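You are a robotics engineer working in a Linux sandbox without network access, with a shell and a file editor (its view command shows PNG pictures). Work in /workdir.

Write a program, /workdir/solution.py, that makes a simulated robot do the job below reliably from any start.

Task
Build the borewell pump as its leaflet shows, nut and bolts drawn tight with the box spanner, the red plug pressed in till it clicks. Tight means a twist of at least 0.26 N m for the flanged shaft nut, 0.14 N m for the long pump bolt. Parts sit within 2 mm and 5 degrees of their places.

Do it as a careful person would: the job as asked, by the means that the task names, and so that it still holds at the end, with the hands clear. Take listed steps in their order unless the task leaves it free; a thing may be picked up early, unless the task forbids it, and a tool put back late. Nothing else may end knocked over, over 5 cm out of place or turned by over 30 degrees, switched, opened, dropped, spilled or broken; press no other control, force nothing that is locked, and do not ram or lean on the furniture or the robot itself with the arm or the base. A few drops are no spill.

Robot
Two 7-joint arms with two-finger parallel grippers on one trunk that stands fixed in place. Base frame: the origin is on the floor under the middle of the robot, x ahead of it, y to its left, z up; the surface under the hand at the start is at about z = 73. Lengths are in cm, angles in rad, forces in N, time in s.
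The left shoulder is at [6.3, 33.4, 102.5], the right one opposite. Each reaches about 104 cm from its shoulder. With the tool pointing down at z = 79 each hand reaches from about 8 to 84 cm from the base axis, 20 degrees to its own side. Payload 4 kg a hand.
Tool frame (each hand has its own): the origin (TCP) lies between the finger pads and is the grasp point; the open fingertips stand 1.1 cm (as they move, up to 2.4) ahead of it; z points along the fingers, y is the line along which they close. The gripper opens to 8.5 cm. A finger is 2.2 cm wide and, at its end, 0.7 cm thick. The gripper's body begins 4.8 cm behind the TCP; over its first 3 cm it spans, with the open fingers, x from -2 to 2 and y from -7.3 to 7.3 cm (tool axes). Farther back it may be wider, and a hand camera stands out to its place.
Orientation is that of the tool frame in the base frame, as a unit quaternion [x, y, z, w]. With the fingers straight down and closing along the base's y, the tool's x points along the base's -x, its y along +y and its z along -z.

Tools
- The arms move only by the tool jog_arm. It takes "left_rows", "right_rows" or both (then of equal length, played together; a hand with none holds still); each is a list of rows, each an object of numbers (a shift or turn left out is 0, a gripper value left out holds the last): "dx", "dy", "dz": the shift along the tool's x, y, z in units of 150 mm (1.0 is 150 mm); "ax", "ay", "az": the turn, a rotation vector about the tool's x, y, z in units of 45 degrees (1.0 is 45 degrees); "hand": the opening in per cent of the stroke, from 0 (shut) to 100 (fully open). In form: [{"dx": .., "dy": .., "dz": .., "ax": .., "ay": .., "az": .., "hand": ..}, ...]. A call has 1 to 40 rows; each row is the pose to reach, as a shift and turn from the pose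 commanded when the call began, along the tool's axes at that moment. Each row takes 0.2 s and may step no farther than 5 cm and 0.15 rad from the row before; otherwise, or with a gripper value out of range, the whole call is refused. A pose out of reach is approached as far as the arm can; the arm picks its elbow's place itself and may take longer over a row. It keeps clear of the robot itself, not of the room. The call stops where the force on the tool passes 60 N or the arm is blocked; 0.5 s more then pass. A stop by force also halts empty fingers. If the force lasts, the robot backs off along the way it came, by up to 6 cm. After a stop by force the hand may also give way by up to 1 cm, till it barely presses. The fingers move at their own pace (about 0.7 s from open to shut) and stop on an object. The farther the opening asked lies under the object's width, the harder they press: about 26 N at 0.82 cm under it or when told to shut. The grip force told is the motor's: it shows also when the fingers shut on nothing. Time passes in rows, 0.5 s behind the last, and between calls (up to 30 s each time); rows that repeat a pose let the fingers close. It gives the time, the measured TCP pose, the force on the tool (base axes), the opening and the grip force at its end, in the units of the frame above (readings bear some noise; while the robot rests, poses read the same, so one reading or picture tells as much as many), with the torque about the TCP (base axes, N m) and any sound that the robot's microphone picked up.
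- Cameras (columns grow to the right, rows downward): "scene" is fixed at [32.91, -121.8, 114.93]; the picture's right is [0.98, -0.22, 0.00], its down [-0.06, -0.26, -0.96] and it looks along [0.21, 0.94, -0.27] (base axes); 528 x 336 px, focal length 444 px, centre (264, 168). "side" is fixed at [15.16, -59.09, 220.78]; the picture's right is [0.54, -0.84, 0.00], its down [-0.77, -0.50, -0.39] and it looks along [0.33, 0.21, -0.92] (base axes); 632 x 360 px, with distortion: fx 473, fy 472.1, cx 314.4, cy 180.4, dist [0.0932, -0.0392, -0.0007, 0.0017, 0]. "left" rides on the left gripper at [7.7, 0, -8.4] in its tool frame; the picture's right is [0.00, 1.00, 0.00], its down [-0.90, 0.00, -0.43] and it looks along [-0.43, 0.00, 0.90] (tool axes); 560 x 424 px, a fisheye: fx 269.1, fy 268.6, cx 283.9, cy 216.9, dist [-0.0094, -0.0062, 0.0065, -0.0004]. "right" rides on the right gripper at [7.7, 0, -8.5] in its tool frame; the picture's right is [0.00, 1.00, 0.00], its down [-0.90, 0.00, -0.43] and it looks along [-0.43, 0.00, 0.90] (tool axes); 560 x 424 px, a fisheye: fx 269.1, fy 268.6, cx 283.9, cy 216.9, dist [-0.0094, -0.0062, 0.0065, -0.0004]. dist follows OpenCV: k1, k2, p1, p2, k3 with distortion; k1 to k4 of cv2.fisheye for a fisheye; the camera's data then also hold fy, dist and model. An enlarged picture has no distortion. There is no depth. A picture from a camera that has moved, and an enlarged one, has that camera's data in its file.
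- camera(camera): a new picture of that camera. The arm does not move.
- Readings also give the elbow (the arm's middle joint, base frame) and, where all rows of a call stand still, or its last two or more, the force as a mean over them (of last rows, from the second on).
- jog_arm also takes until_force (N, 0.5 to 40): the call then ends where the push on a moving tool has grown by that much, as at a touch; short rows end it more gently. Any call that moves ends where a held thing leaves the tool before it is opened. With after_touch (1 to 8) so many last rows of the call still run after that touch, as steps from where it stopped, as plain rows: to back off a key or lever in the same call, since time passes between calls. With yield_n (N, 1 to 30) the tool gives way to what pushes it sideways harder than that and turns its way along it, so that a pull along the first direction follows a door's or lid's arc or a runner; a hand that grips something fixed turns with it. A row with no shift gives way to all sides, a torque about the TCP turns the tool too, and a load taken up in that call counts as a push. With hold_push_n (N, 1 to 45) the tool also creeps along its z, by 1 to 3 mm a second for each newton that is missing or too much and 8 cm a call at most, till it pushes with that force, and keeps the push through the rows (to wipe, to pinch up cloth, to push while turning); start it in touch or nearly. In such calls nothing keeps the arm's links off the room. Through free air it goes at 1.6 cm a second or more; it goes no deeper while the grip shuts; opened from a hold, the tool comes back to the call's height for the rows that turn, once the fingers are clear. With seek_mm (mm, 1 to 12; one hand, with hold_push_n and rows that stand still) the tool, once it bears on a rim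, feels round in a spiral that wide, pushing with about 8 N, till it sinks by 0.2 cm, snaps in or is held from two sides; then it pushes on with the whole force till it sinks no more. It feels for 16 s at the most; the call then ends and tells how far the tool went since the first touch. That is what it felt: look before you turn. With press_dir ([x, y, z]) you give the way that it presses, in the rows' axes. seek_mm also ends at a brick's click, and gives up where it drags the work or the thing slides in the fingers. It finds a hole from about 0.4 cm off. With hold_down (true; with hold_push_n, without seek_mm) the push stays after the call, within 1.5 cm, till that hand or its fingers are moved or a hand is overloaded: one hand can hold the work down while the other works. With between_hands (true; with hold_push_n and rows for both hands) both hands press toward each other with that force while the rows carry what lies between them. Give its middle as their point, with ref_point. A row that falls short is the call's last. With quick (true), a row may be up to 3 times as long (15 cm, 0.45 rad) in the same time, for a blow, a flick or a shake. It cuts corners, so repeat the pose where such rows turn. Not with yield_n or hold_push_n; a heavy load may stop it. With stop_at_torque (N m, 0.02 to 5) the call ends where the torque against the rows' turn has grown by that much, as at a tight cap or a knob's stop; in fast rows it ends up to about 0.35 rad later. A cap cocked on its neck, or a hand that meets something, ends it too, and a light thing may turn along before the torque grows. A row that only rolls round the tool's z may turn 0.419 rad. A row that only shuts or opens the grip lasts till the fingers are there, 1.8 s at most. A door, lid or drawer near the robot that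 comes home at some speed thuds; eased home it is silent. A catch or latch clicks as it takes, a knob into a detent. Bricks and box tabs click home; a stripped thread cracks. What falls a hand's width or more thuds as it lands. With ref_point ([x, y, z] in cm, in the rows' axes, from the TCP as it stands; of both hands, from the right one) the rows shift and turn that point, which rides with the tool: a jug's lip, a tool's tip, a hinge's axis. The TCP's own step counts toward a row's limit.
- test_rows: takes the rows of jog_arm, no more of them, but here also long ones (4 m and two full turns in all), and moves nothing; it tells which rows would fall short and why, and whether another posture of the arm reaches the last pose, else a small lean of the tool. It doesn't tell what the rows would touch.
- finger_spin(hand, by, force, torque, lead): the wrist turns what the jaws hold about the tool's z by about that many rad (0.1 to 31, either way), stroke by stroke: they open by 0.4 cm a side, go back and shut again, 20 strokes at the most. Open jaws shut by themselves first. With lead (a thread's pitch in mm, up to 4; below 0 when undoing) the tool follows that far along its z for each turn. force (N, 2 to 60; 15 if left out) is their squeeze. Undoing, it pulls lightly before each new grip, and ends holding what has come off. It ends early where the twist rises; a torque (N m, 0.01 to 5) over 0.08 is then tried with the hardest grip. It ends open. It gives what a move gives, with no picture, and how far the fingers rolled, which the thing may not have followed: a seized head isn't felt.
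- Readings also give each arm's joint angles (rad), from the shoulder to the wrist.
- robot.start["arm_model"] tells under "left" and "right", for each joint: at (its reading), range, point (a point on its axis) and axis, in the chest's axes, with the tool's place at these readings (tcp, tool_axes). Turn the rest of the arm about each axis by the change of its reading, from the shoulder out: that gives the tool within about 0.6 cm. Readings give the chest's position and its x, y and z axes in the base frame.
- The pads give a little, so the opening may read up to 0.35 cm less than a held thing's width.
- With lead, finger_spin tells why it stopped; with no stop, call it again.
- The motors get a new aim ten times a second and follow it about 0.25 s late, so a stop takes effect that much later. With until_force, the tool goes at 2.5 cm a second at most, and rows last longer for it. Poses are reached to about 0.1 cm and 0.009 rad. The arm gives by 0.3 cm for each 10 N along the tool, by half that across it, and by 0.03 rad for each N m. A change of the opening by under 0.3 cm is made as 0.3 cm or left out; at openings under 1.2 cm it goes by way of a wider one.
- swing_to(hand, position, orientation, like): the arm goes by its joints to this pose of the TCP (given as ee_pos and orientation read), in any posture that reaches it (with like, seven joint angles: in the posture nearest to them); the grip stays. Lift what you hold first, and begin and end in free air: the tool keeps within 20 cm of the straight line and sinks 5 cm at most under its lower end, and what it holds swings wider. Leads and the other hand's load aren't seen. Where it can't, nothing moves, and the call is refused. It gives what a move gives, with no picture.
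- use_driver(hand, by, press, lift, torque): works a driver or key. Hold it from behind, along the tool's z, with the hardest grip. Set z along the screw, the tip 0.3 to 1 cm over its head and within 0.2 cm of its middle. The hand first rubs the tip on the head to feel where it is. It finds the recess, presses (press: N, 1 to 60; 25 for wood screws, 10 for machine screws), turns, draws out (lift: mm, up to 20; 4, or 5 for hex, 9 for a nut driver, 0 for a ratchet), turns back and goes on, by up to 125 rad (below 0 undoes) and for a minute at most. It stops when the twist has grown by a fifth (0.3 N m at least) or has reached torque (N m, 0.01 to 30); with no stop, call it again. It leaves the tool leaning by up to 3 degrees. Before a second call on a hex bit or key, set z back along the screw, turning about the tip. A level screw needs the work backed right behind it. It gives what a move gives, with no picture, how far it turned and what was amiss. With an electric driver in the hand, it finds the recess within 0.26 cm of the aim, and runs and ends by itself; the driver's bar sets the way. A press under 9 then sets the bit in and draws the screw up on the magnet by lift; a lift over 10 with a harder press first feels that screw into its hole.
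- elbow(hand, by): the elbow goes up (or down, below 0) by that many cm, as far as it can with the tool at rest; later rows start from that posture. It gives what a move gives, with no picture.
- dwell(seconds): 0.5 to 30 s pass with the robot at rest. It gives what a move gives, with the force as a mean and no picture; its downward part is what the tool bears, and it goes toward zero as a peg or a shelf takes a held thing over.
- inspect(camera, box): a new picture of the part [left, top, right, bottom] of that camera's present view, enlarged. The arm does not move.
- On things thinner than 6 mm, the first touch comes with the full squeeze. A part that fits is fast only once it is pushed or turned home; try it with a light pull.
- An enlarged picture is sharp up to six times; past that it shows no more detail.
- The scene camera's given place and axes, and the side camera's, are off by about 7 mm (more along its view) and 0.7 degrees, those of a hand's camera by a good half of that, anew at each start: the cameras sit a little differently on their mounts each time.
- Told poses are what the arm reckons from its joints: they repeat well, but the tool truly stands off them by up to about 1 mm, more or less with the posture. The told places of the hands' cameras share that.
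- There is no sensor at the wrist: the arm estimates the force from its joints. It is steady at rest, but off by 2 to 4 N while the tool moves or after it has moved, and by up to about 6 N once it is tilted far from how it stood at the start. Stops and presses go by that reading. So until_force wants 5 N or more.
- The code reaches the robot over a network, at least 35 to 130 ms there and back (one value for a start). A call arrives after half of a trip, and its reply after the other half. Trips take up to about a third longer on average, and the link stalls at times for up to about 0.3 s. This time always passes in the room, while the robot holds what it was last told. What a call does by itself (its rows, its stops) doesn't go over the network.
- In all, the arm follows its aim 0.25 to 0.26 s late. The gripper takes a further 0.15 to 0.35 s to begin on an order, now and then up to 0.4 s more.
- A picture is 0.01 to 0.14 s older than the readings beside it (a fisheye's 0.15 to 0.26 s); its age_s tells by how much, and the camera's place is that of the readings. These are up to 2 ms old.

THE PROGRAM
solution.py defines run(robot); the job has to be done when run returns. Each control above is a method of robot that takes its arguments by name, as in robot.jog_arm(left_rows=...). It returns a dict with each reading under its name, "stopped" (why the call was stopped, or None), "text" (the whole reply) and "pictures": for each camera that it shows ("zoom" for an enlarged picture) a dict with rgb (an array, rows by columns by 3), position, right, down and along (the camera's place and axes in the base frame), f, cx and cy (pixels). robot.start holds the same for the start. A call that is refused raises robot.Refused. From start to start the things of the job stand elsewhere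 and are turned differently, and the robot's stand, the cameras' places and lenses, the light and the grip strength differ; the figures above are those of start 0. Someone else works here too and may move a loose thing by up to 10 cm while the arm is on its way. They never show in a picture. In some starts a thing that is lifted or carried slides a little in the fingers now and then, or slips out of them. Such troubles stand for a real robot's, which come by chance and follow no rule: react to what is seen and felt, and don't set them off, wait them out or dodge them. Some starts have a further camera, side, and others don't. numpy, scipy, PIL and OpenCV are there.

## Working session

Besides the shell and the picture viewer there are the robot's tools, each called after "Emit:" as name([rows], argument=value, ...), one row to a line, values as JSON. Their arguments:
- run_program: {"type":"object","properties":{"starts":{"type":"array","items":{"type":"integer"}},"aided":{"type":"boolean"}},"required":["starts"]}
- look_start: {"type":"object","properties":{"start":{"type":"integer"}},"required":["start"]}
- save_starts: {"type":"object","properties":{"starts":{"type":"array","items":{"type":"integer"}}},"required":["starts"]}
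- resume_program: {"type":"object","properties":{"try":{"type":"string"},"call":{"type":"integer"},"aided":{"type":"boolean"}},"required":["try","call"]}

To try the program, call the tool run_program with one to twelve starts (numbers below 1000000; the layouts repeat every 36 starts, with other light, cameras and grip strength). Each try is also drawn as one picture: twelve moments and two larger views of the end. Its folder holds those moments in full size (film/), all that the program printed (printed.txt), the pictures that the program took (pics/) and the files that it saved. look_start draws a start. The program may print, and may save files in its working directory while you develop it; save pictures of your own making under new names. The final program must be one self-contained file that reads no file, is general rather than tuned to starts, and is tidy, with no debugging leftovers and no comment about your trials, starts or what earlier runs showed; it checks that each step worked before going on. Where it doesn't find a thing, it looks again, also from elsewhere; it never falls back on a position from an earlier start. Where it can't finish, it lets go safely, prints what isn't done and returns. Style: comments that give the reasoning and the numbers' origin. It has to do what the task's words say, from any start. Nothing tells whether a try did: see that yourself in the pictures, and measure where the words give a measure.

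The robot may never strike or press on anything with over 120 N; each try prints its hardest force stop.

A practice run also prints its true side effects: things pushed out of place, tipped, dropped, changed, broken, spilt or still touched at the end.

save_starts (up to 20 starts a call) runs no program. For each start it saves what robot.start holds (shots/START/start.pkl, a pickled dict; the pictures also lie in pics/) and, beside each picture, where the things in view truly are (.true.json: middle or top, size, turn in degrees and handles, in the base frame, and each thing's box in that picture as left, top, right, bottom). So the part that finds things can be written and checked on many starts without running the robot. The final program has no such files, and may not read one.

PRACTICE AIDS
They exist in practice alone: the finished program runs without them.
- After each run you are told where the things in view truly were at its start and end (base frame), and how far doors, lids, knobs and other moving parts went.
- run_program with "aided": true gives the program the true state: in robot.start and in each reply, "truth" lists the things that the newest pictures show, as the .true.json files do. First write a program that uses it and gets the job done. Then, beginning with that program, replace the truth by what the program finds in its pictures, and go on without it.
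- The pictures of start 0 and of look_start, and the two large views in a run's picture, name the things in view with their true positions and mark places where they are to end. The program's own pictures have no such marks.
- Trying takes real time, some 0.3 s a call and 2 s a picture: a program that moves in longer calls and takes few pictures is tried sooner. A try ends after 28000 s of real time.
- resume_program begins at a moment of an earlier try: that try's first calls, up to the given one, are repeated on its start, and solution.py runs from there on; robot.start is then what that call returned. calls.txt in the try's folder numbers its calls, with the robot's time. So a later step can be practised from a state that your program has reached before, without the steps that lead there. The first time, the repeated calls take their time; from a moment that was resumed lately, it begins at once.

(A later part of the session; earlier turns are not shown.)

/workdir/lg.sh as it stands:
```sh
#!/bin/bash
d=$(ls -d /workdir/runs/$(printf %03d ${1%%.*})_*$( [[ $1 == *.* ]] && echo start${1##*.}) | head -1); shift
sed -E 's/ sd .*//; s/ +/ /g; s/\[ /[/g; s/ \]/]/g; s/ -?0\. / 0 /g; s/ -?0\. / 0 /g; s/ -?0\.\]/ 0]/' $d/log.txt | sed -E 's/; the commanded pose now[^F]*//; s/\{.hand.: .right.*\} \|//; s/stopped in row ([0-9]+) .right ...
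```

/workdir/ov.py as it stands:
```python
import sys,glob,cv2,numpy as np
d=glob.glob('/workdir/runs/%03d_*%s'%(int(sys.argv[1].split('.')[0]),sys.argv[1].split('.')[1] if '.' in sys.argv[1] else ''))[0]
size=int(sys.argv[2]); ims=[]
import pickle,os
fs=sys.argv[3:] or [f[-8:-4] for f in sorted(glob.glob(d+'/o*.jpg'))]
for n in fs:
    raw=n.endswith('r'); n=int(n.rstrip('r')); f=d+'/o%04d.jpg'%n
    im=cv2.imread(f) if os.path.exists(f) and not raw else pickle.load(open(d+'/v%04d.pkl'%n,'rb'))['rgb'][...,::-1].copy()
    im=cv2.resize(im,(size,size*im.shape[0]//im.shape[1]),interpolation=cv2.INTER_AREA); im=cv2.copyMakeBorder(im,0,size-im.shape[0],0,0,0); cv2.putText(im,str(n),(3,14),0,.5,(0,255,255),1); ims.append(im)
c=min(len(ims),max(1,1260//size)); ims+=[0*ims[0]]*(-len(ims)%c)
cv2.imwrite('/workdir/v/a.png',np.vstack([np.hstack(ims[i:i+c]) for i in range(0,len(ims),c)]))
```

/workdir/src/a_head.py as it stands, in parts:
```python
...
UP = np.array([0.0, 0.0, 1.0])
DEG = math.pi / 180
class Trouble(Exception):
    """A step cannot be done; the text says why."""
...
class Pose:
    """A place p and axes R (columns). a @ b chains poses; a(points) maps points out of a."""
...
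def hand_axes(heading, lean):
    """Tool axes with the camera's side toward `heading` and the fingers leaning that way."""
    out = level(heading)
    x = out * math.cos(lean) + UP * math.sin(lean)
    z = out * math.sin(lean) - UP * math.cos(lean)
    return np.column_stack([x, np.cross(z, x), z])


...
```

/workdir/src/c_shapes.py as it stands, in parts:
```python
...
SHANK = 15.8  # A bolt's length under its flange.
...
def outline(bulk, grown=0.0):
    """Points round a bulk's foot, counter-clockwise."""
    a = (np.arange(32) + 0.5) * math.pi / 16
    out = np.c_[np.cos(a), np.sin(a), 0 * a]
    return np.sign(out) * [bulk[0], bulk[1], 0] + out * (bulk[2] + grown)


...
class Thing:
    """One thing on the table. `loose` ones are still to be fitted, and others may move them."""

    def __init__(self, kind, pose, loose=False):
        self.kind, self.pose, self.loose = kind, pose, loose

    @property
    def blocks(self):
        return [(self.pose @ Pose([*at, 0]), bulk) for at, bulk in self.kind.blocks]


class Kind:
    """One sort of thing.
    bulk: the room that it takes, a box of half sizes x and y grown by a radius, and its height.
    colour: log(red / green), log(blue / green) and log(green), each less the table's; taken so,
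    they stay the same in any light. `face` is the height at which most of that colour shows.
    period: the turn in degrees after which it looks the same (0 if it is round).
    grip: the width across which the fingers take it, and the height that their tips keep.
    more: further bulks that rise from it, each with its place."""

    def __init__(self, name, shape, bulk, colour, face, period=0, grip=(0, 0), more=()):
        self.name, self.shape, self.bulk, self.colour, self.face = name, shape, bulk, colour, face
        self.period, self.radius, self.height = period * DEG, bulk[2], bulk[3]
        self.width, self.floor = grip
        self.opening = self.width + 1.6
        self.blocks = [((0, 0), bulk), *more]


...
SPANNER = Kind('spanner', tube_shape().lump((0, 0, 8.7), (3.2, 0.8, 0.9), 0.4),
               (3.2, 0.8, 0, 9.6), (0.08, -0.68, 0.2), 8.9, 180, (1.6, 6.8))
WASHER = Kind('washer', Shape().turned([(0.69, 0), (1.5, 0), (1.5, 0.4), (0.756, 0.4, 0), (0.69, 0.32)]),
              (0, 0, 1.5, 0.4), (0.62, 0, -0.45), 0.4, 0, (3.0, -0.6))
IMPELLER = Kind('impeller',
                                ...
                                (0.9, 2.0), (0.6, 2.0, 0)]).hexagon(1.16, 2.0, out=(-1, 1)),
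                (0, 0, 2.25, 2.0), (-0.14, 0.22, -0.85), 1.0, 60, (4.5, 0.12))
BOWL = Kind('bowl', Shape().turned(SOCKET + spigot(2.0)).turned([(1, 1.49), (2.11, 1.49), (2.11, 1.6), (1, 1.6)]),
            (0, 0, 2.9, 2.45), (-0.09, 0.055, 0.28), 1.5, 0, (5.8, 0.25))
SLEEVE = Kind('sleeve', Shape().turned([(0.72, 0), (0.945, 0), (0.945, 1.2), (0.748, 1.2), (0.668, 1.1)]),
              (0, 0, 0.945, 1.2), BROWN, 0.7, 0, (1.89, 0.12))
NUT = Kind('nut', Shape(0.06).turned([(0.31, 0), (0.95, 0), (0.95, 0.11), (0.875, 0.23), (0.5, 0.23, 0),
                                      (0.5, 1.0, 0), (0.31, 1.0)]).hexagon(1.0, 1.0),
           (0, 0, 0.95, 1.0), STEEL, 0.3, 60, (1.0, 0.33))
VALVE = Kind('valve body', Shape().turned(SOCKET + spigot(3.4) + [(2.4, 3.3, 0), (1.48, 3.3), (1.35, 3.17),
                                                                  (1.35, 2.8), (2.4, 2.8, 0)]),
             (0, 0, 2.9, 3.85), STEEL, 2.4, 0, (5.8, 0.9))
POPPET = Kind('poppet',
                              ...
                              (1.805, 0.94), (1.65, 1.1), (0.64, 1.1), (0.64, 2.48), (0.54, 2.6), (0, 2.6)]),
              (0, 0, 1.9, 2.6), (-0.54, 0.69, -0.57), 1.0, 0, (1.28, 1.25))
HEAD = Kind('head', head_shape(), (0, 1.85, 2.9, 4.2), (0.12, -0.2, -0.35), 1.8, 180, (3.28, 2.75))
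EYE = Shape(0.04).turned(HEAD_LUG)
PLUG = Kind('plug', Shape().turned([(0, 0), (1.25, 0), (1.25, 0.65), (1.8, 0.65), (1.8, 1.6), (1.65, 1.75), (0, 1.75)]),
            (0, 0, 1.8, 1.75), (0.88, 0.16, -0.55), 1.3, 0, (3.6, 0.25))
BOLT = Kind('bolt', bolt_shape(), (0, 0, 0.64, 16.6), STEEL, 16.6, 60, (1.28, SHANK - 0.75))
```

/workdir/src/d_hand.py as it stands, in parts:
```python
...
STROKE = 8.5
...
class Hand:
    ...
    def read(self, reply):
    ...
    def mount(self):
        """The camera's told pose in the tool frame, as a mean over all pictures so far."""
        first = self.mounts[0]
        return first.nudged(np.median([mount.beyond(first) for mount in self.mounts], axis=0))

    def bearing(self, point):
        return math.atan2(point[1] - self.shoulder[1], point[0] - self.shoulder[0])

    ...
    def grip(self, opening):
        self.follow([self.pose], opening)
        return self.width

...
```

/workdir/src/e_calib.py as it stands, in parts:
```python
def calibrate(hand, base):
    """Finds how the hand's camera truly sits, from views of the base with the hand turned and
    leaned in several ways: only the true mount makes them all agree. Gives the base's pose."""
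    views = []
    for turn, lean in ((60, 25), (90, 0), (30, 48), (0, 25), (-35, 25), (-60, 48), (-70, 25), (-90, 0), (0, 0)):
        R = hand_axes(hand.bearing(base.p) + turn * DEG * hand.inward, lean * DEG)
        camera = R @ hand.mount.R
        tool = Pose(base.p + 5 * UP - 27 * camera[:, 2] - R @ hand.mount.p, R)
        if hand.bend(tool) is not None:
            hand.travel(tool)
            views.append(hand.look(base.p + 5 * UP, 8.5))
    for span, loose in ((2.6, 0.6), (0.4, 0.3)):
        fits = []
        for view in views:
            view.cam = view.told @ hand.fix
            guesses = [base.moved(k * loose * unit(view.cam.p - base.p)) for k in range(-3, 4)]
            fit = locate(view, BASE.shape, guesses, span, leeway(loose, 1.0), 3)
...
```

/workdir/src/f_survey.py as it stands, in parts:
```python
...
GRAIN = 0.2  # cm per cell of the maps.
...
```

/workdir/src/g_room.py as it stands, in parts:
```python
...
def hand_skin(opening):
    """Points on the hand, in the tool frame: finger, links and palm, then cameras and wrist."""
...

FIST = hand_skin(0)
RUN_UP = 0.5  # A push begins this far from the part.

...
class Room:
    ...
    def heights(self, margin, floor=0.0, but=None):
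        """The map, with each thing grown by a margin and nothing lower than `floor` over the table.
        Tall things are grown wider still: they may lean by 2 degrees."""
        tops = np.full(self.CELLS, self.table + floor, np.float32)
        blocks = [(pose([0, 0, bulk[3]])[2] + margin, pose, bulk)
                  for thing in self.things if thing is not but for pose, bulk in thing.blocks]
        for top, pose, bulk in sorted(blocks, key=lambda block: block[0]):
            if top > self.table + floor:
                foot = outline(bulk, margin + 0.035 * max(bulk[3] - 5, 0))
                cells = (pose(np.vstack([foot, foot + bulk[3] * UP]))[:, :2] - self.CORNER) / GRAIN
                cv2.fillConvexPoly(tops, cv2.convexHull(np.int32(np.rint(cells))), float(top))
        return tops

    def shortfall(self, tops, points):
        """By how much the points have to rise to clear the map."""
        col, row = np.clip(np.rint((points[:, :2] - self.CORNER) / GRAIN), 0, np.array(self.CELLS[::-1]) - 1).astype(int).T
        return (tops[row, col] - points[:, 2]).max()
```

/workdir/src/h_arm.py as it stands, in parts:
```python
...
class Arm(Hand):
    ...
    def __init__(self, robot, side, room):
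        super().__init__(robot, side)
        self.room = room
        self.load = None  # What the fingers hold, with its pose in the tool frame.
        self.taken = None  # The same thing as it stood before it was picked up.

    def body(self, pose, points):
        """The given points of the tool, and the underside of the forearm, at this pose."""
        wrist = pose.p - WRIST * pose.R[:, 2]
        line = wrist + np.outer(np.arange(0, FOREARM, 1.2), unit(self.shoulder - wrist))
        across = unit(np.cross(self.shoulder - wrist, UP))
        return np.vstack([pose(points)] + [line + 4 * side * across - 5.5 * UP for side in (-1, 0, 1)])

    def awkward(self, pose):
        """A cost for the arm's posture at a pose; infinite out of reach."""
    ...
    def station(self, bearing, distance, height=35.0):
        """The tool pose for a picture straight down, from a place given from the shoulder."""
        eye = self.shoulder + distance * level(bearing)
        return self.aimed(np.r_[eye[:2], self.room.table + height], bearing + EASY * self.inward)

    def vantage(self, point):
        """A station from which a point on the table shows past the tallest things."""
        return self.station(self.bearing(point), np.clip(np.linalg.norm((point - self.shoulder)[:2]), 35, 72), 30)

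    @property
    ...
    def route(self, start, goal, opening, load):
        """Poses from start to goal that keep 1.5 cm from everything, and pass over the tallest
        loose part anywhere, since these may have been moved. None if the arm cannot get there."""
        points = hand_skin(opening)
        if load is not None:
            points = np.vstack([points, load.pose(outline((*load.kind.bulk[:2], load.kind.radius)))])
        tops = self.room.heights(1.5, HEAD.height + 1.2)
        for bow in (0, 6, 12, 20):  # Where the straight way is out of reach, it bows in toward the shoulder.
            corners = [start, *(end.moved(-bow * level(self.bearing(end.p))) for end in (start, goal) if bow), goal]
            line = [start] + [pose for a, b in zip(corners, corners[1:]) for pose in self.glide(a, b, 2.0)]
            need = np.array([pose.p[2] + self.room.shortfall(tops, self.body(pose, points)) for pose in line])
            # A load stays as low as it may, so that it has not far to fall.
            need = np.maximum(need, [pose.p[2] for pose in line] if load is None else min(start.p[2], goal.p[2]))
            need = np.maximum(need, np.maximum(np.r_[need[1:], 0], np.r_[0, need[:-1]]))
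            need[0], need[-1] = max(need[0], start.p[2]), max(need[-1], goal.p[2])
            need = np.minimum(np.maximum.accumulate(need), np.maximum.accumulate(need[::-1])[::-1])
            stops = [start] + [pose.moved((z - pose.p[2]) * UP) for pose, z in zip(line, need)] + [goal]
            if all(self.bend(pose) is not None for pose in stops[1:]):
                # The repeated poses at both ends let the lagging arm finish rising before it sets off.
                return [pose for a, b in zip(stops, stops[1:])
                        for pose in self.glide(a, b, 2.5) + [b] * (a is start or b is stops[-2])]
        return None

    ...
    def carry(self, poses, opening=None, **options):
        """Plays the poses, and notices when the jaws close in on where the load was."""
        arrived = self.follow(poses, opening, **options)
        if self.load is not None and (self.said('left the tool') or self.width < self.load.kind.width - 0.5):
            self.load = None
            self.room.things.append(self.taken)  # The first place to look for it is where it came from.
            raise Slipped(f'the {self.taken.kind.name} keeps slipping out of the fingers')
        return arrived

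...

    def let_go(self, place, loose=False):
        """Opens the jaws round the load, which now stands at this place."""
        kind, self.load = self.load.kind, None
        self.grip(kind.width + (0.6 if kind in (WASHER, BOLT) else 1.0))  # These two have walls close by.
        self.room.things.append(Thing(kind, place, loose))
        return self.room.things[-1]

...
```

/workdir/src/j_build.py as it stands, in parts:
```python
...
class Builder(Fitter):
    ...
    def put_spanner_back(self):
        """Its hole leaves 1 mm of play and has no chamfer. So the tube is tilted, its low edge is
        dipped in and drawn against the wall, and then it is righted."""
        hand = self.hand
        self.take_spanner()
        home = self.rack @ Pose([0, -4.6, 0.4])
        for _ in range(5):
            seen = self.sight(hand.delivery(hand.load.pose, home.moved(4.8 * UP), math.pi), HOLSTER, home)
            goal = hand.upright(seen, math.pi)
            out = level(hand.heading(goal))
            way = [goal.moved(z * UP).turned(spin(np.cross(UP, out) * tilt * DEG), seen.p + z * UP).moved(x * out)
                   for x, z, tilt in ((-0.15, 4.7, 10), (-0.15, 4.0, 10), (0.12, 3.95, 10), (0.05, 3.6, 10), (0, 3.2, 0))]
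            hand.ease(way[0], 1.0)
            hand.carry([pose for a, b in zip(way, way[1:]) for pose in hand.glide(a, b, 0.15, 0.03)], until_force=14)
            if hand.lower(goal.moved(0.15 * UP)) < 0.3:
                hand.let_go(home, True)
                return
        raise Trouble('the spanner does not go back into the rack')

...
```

Emit:
run_program(starts=[0])

```text
start 0: the program ran to its end; ended at 380 s after 151 calls; force stops 0; side effects: bw diffuser is still touched; picture: runs/046_start0/film.png
truly, at the start (base frame, cm): fibre thrust washer middle [63.7, -3.8, 74.7], turned -90.0 degrees; black stage impeller middle [40.2, -0.5, 74.0], turned -94.0 degrees; cream diffuser bowl middle [57.6, -49.4, 74.2], turned 7.0 degrees; black stage impeller middle [38.3, -24.7, 74.0], turned 118.0 degrees; cream diffuser bowl middle [39.7, -43.2, 74.2], turned 95.0 degrees; black stage impeller middle [42.0, -15.7, 74.0], turned 62.0 degrees; cream diffuser bowl middle [49.1, -42.6, 74.2], turned 105.0 degrees; black stage impeller middle [47.3, -4.3, 74.0], turned -80.0 degrees; cream diffuser bowl middle [74.3, -61.6, 74.2], turned 61.0 degrees; bronze shaft sleeve middle [79.2, 6.7, 73.6], turned 149.0 degrees; grey valve body middle [70.8, -27.1, 74.9], turned 45.0 degrees; blue valve poppet middle [53.1, 9.6, 74.3], turned 50.0 degrees; brass discharge head middle [67.9, -44.1, 75.1], turned 58.0 degrees; flanged shaft nut middle [63.7, -8.5, 74.7], turned -90.0 degrees; long pump bolt middle [71.8, 4.5, 81.7], turned -90.0 degrees; long pump bolt middle [72.2, 0.4, 81.7], turned -90.0 degrees
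truly, at the end (base frame, cm): fibre thrust washer middle [57.6, -25.0, 77.4], turned -74.0 degrees; black stage impeller middle [40.2, -0.5, 74.0], turned -94.0 degrees; cream diffuser bowl middle [57.6, -49.4, 74.2], turned 7.0 degrees; black stage impeller middle [57.5, -25.0, 78.6], turned -149.0 degrees; cream diffuser bowl middle [57.7, -25.0, 79.4], turned 121.0 degrees; black stage impeller middle [42.0, -15.7, 74.0], turned 62.0 degrees; cream diffuser bowl middle [49.1, -42.6, 74.2], turned 105.0 degrees; black stage impeller middle [47.3, -4.3, 74.0], turned -80.0 degrees; cream diffuser bowl middle [74.3, -61.6, 74.2], turned 61.0 degrees; bronze shaft sleeve middle [79.2, 6.7, 73.6], turned 149.0 degrees; grey valve body middle [70.8, -27.1, 74.9], turned 45.0 degrees; blue valve poppet middle [53.1, 9.6, 74.3], turned 50.0 degrees; brass discharge head middle [67.9, -44.1, 75.1], turned 58.0 degrees; flanged shaft nut middle [63.7, -8.5, 74.7], turned -90.0 degrees; long pump bolt middle [71.8, 4.5, 81.7], turned -90.0 degrees; long pump bolt middle [72.2, 0.4, 81.7], turned -90.0 degrees
EXC Trouble('the bowl does not go down')
```

```bash
cd /workdir && ./lg.sh 46 . 70; python3 ov.py 46 315 | tail -1; ls runs/046_start0/o*
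```

```text
 #54 examine WASHER 0.47 d [0.03 0.08 -0.18 0 0 0]
 plan washer cost 4.2 lean 30 turn 30
 #60 held WASHER 0.63 d [0.01 -0.1 -0.15 -1.93 1.66 0.01]
 #60 sight pump 0.65 d [-0.03 0.04 -0.06 0 0 0]
 short -0.01 [-0.6 1.3 0.2]
 #66 check pump 0.64 d [-0.03 0.06 -0.06 0 0 0]
 #66 check WASHER 0.71 d [0.02 -0.03 -0.14 -0.04 -0.03 0]
== thrust washer at call 66 t 167
 plan impeller cost 0.0 lean 30 turn 61
 #69 examine IMPELLER 0.79 d [0.01 0.02 -0.14 0 0 -31.69]
 plan impeller cost 0.0 lean 30 turn 61
 #73 t182 jog_arm {} | STOP r9 the held thing left the tool; the commanded pose is now the measured one F [-1.4, -0.4, -1.1] T [0.12, -0.24, -0.01] w 3.4
SLIP impeller [5.456 -1.427 7.992]
 plan impeller cost 0.0 lean 30 turn 61
 #78 examine IMPELLER 0.09 d [-0.3 -1.22 0.03 0 0 -29.15]
 stock [('span', 72.0, -6.2), ('nut', 63.8, -8.6), ('bolt', 72.1, 0.1), ('bolt', 72.1, 4.6), ('valv', 70.8, -27.4), ('bowl', 57.4, -49.6), ('bowl', 49.0, -43.0), ('bowl', 39.6, -43.4), ('bowl', 74.2, -62.0), ('head', 67.8, -44.2), ('impe', 47.4, -4.6), ('impe', 42.2, -16.0), ('impe', 38.8, -33.6), ('impe', 40.4, -0.6), ('popp', 
 plan impeller cost 0.2 lean 30 turn 71
 #102 examine IMPELLER 0.52 d [-0.12 0.03 0.2 0 0 21.34]
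 plan impeller cost 0.2 lean 30 turn 71
 #108 held IMPELLER 0.48 d [0.01 -0.07 0.05 -2.58 1.7 -5.14]
 #108 sight pump 0.67 d [0.02 0.02 -0.04 0 0 0]
 short 0.10 [-0.7 0.1 2.7]
 #115 check pump 0.59 d [-0.01 0.06 -0.08 0 0 0]
 #115 check IMPELLER 0.42 d [0.01 0 0.18 0.38 0.26 0.64]
== impeller 1 at call 115 t 272
 plan bowl cost 0.0 lean 30 turn 61
 #118 examine BOWL 0.64 d [0.18 0.13 -0.14 0 0 0]
 plan bowl cost 0.0 lean 30 turn 61
 #124 held BOWL 0.61 d [0.04 -0.06 -0.16 -0.18 -0.09 0]
 #124 sight pump 0.60 d [0.02 0.02 -0.03 0 0 0]
 #126 t303 jog_arm {'until_force': 10} | STOP r37 force F [-0.4, -0.6, 1.6] T [0.07, 0.02, 0.03] w 5.75
 short 0.49 [-0.4 -0.6 1.6]
 #129 held BOWL 0.61 d [-0. 0 0 0 0.02 0]
 #129 sight pump 0.57 d [-0. 0.02 -0.03 0 0 0]
 #131 t319 jog_arm {'until_force': 10} | STOP r37 force F [-1.5, -0.4, 0.5] T [0.09, -0.18, -0.01] w 5.75
 short 0.49 [-1.5 -0.4 0.5]
 #134 held BOWL 0.63 d [-0.04 -0.12 -0.43 -2.18 0.62 0.01]
 #134 sight pump 0.60 d [-0.01 0.02 -0.02 0 0 0]
 #136 t334 jog_arm {'until_force': 10} | STOP r35 force F [0.0, -0.8, 1.4] T [0.05, -0.01, 0.16] w 5.81
 short 0.46 [0. -0.8 1.4]
 #139 held BOWL 0.62 d [0. 0 0 0.05 -0.07 0]
 #139 sight pump 0.60 d [-0. 0.02 -0.02 0 0 0]
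 #141 t349 jog_arm {'until_force': 10} | STOP r37 force F [-1.4, 0.1, 0.9] T [-0.09, -0.32, -0.09] w 5.81
 short 0.48 [-1.4 0.1 0.9]
 #144 held BOWL 0.62 d [-0. 0 0 0 0.06 0]
 #144 sight pump 0.59 d [-0.01 0.01 -0.03 0 0 0]
 short 0.47 [-3. -0.2 7.4]
 #149 held BOWL 0.62 d [0. 0 0 -0.02 -0.02 0]
 #149 sight pump 0.57 d [-0.02 0 -0.03 0 0 0]
 #151 t380 jog_arm {'until_force': 10} | STOP r37 force F [0.0, -0.8, 0.5] T [0.11, 0.07, 0.17] w 5.81
 short 0.49 [0. -0.8 0.5]
Traceback (most recent call last):
 File "solution.py", line 1611, in run
 try: fn(_Spy(robot))
 ~~^^^^^^^^^^^^^
 File "solution.py", line 1618, in run
 f=Builder(robot); f.start(); f.build(f.steps()); say('DONE')
 ~~~~~~~^^^^^^^^^^^
 File "solution.py", line 1530, in build
 steps[0][1]()
 ~~~~~~~~~~~^^
 File "solution.py", line 1509, in <lambda>
 (f'bowl {i + 1}', lambda i=i: self.stack(BOWL, 4.5 + 2 * i))]
 ~~~~~~~~~~^^^^^^^^^^^^^^^^^^^
 File "solution.py", line 1365, in stack
 self.insert(kind, place, LEANS, drop=drop)
 ~~~~~~~~~~~^^^^^^^^^^^^^^^^^^^^^^^^^^^^^^^
 File "solution.py", line 1353, in insert
 raise Trouble(f'the {kind.name} does not go down')
<run_path>.Trouble: the bowl does not go down
runs/046_start0/o0054.jpg
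runs/046_start0/o0060.jpg
runs/046_start0/o0066.jpg
runs/046_start0/o0069.jpg
runs/046_start0/o0078.jpg
runs/046_start0/o0102.jpg
runs/046_start0/o0108.jpg
runs/046_start0/o0115.jpg
runs/046_start0/o0118.jpg
runs/046_start0/o0124.jpg
runs/046_start0/o0129.jpg
runs/046_start0/o0134.jpg
runs/046_start0/o0139.jpg
runs/046_start0/o0144.jpg
runs/046_start0/o0149.jpg
```

```bash
cd /workdir && python3 ov.py 46 315 69 69r 102 102r 108 108r 115 115r
```

```text
(no output)
```

View /workdir/v/a.png

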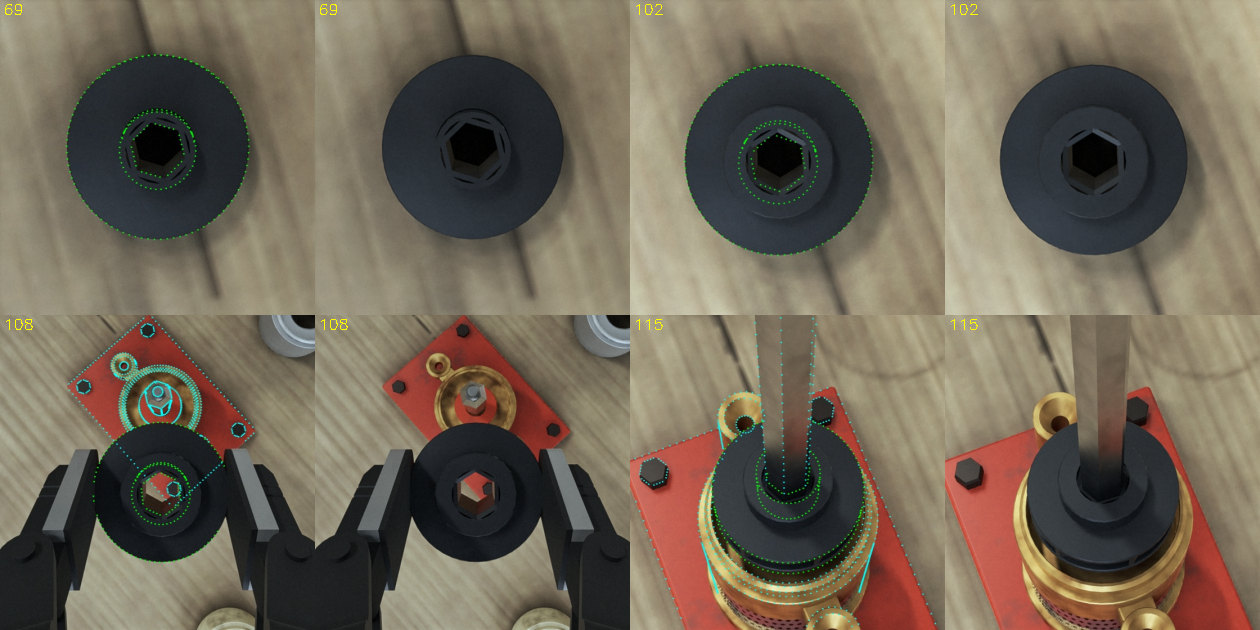

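```bash
cd /workdir && git add -A src >/dev/null 2>&1; git -c user.name=a -c user.email=a@b commit -qm "restructured" ; python3 - <<'EOF'
def sub(p,a,b,n=1):
    s=open(p).read(); assert s.count(a)>=1,(p,a); open(p,'w').write(s.replace(a,b) if n==0 else s.replace(a,b,n))
p='src/c_shapes.py'
sub(p,'''    """One thing on the table. `loose` ones are still to be fitted, and others may move them."""

    def __init__(self, kind, pose, loose=False):
        self.kind, self.pose, self.loose = kind, pose, loose

''','''    """One thing on the table. `loose` ones are still to be fitted, and others may move them;
    `perched` ones stand in the rack or on a peg."""

    def __init__(self, kind, pose, loose=False, perched=False):
        self.kind, self.pose, self.loose, self.perched = kind, pose, loose, perched

    @property
    def middle(self):
        return self.pose([0, 0, self.kind.height / 2])

    @property
    def tipped(self):
        return self.pose.tilt > 35 * DEG

    @property
    def hull(self):
        """Points round its bulk, at heights no more than 2 cm apart."""
        foot = outline(self.kind.bulk)
        return self.pose(np.vstack(np.linspace(foot, foot + self.kind.height * UP, int(self.kind.height / 2) + 2)))

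''')
sub(p,'''    more: further bulks that rise from it, each with its place."""

    def __init__(self, name, shape, bulk, colour, face, period=0, grip=(0, 0), more=()):''','''    rests: the tilts in degrees at which it can come to rest after a fall.
    waists: heights and widths across which it can be taken when it lies so.
    more: further bulks that rise from it, each with its place."""

    def __init__(self, name, shape, bulk, colour, face, period=0, grip=(0, 0), rests=(), waists=(), more=()):''')
sub(p,'''        self.opening = self.width + 1.6
        self.blocks = [((0, 0), bulk), *more]
''','''        self.rests, self.waists = rests, waists
        self.blocks = [((0, 0), bulk), *more]
        self.points = np.vstack([shape.pts, *shape.lumps])

    def resting(self, place, R):
        """Its pose when it rests, turned by R, with its middle over a place."""
        return Pose(place - np.r_[R[:2, 2] * self.height / 2, (self.points @ R[2]).min()], R)
''')
sub(p,"180, (1.6, 6.8))","180, (1.6, 6.8), [90], [(8.7, 6.4)])")
sub(p,"0.4, 0, (3.0, -0.6))","0.4, 0, (3.0, -0.6), [90], [(0.2, 3.0)])")
sub(p,"60, (4.5, 0.12))","60, (4.5, 0.12), [90, 180], [(0.85, 4.5)])")
sub(p,"0, (5.8, 0.25))","0, (5.8, 0.25), [90, 180], [(1.0, 5.8)])")
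sub(p,"0, (1.89, 0.12))","0, (1.89, 0.12), [90], [(0.6, 1.89)])")
sub(p,"60, (1.0, 0.33))","60, (1.0, 0.33), [116, 180], [(0.06, 1.9)])")
sub(p,"0, (5.8, 0.9))","0, (5.8, 0.9), [90, 180], [(1.7, 5.8)])")
sub(p,"0, (1.28, 1.25))","0, (1.28, 1.25), [127, 180], [(0.7, 3.8)])")
sub(p,"180, (3.28, 2.75))","180, (3.28, 2.75),\n            [90, 124, 180], [(1.2, 5.8), (3.9, 3.28)])")
sub(p,"0, (3.6, 0.25))","0, (3.6, 0.25), [50, 90, 180], [(1.1, 3.6)])")
sub(p,"(1.28, SHANK - 0.75))","(1.28, SHANK - 0.75), [91.3], [(SHANK, 1.28)])")
p='src/g_room.py'
s=open(p).read(); i=s.index("        blocks = [(pose([0, 0, bulk[3]])"); j=s.index("        return tops")
s=s[:i]+'''        blocks = []
        for pose, bulk in (block for thing in self.things if thing is not but for block in thing.blocks):
            foot = outline(bulk, margin + 0.035 * max(bulk[3] * pose.R[2, 2] - 5, 0))
            blocks.append(pose(np.vstack([foot - margin * UP, foot + (bulk[3] + margin) * UP])))
        for corners in sorted(blocks, key=lambda corners: corners[:, 2].max()):
            if corners[:, 2].max() > self.table + floor:
                cells = np.int32(np.rint((corners[:, :2] - self.CORNER) / GRAIN))
                cv2.fillConvexPoly(tops, cv2.convexHull(cells), corners[:, 2].max())
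'''+s[j:]
s=s.replace('''FIST = hand_skin(0)
''','''def grasp_skin(width):
    """Points on the hand both as it comes down round a thing of this width and as it holds it."""
    return np.vstack([hand_skin(width + GAPE), hand_skin(width)])


GAPE = 1.6  # The jaws come down this much wider than the thing.
FIST = hand_skin(0)
''')
open(p,'w').write(s)
p='src/h_arm.py'
sub(p,'''        self.taken = None  # The same thing as it stood before it was picked up.
''','''        self.taken = None  # The same thing as it stood before it was picked up.
        self.held = 0.0  # The jaws' opening on it.
''')
sub(p,'''    def vantage(self, point):
        """A station from which a point on the table shows past the tallest things."""
        return self.station(self.bearing(point), np.clip(np.linalg.norm((point - self.shoulder)[:2]), 35, 72), 30)
''','''    def facing(self, point, distance, turn, lean):
        """The tool pose whose camera has a point in the middle of its picture, this far off."""
        R = hand_axes(self.bearing(point) + turn * self.inward, lean)
        return Pose(point - R @ self.mount([0, 0, distance]), R)

    def vantages(self, thing, distance):
        """Two tool poses with a free view of a thing: one as steep and close as can be, and one
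        that sees it from some 40 degrees off that."""
        tops, points, free = self.room.heights(1.0, 1.0, thing), hand_skin(STROKE), []
        for extra, lean, turn in itertools.product((0, 5, 12, 22), (25, 40, 55, 70, -10), range(-90, 121, 30)):
            pose = self.facing(thing.middle, distance + extra, turn * DEG, lean * DEG)
            if self.awkward(pose) < 4 and self.room.shortfall(tops, self.body(pose, points)) <= 0:
                ray = pose.R @ self.mount.R[:, 2]
                hidden = self.room.shortfall(tops, thing.middle - np.outer(np.arange(3, distance, 0.5), ray)) > 0
                free.append((extra + 2 * self.awkward(pose) + 30 * hidden, ray, pose))
        if not free:
            raise Trouble(f'the {thing.kind.name} lies where the camera cannot go')
        _, steep, first = min(free, key=lambda way: way[0] + 20 * math.acos(min(-way[1][2], 1)))
        return first, min(free, key=lambda way: way[0] + 60 * abs(way[1] @ steep - math.cos(40 * DEG)))[2]
''')
sub(p,"points = np.vstack([points, load.pose(outline((*load.kind.bulk[:2], load.kind.radius)))])","points = np.vstack([points, load.hull])")
sub(p,"self.width < self.load.kind.width - 0.5","self.width < self.held - 0.5")
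sub(p,'''    def let_go(self, place, loose=False):
        """Opens the jaws round the load, which now stands at this place."""
        kind, self.load = self.load.kind, None
        self.grip(kind.width + (0.6 if kind in (WASHER, BOLT) else 1.0))  # These two have walls close by.
        self.room.things.append(Thing(kind, place, loose))
''','''    def let_go(self, place, **state):
        """Opens the jaws round the load, which now stands at this place."""
        kind, self.load = self.load.kind, None
        self.grip(self.held + (0.6 if kind in (WASHER, BOLT) else 1.0))  # These two have walls close by.
        self.room.things.append(Thing(kind, place, **state))
''')
p='src/e_calib.py'
sub(p,'''        R = hand_axes(hand.bearing(base.p) + turn * DEG * hand.inward, lean * DEG)
        camera = R @ hand.mount.R
        tool = Pose(base.p + 5 * UP - 27 * camera[:, 2] - R @ hand.mount.p, R)
''','''        tool = hand.facing(base.p + 5 * UP, 27, turn * DEG, lean * DEG)
''')
sub('src/j_build.py',"hand.let_go(home, True)","hand.let_go(home, loose=True, perched=True)")
EOF
grep -n "opening" src/i_fitter.py src/j_build.py
```

```text
src/i_fitter.py:114:        points = np.vstack([hand_skin(kind.opening), hand_skin(kind.width)])
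src/i_fitter.py:132:            if (hand.route(grasp, hand.delivery(load.pose, target, kind.period), kind.opening, load)
src/i_fitter.py:142:        points, starts, ways = hand_skin(kind.opening), list(pushes(kind)), []
src/i_fitter.py:179:        hand.travel(grasp.moved(HOVER * UP), kind.opening)
src/i_fitter.py:180:        # An opening 0.9 cm under the width gives the full squeeze.
src/i_fitter.py:188:        hand.grip(kind.opening)
src/i_fitter.py:201:            hand.travel(grasp.moved(HOVER * UP) if grasp else hand.vantage(thing.pose.p), kind.opening)bash: git: command not found
```

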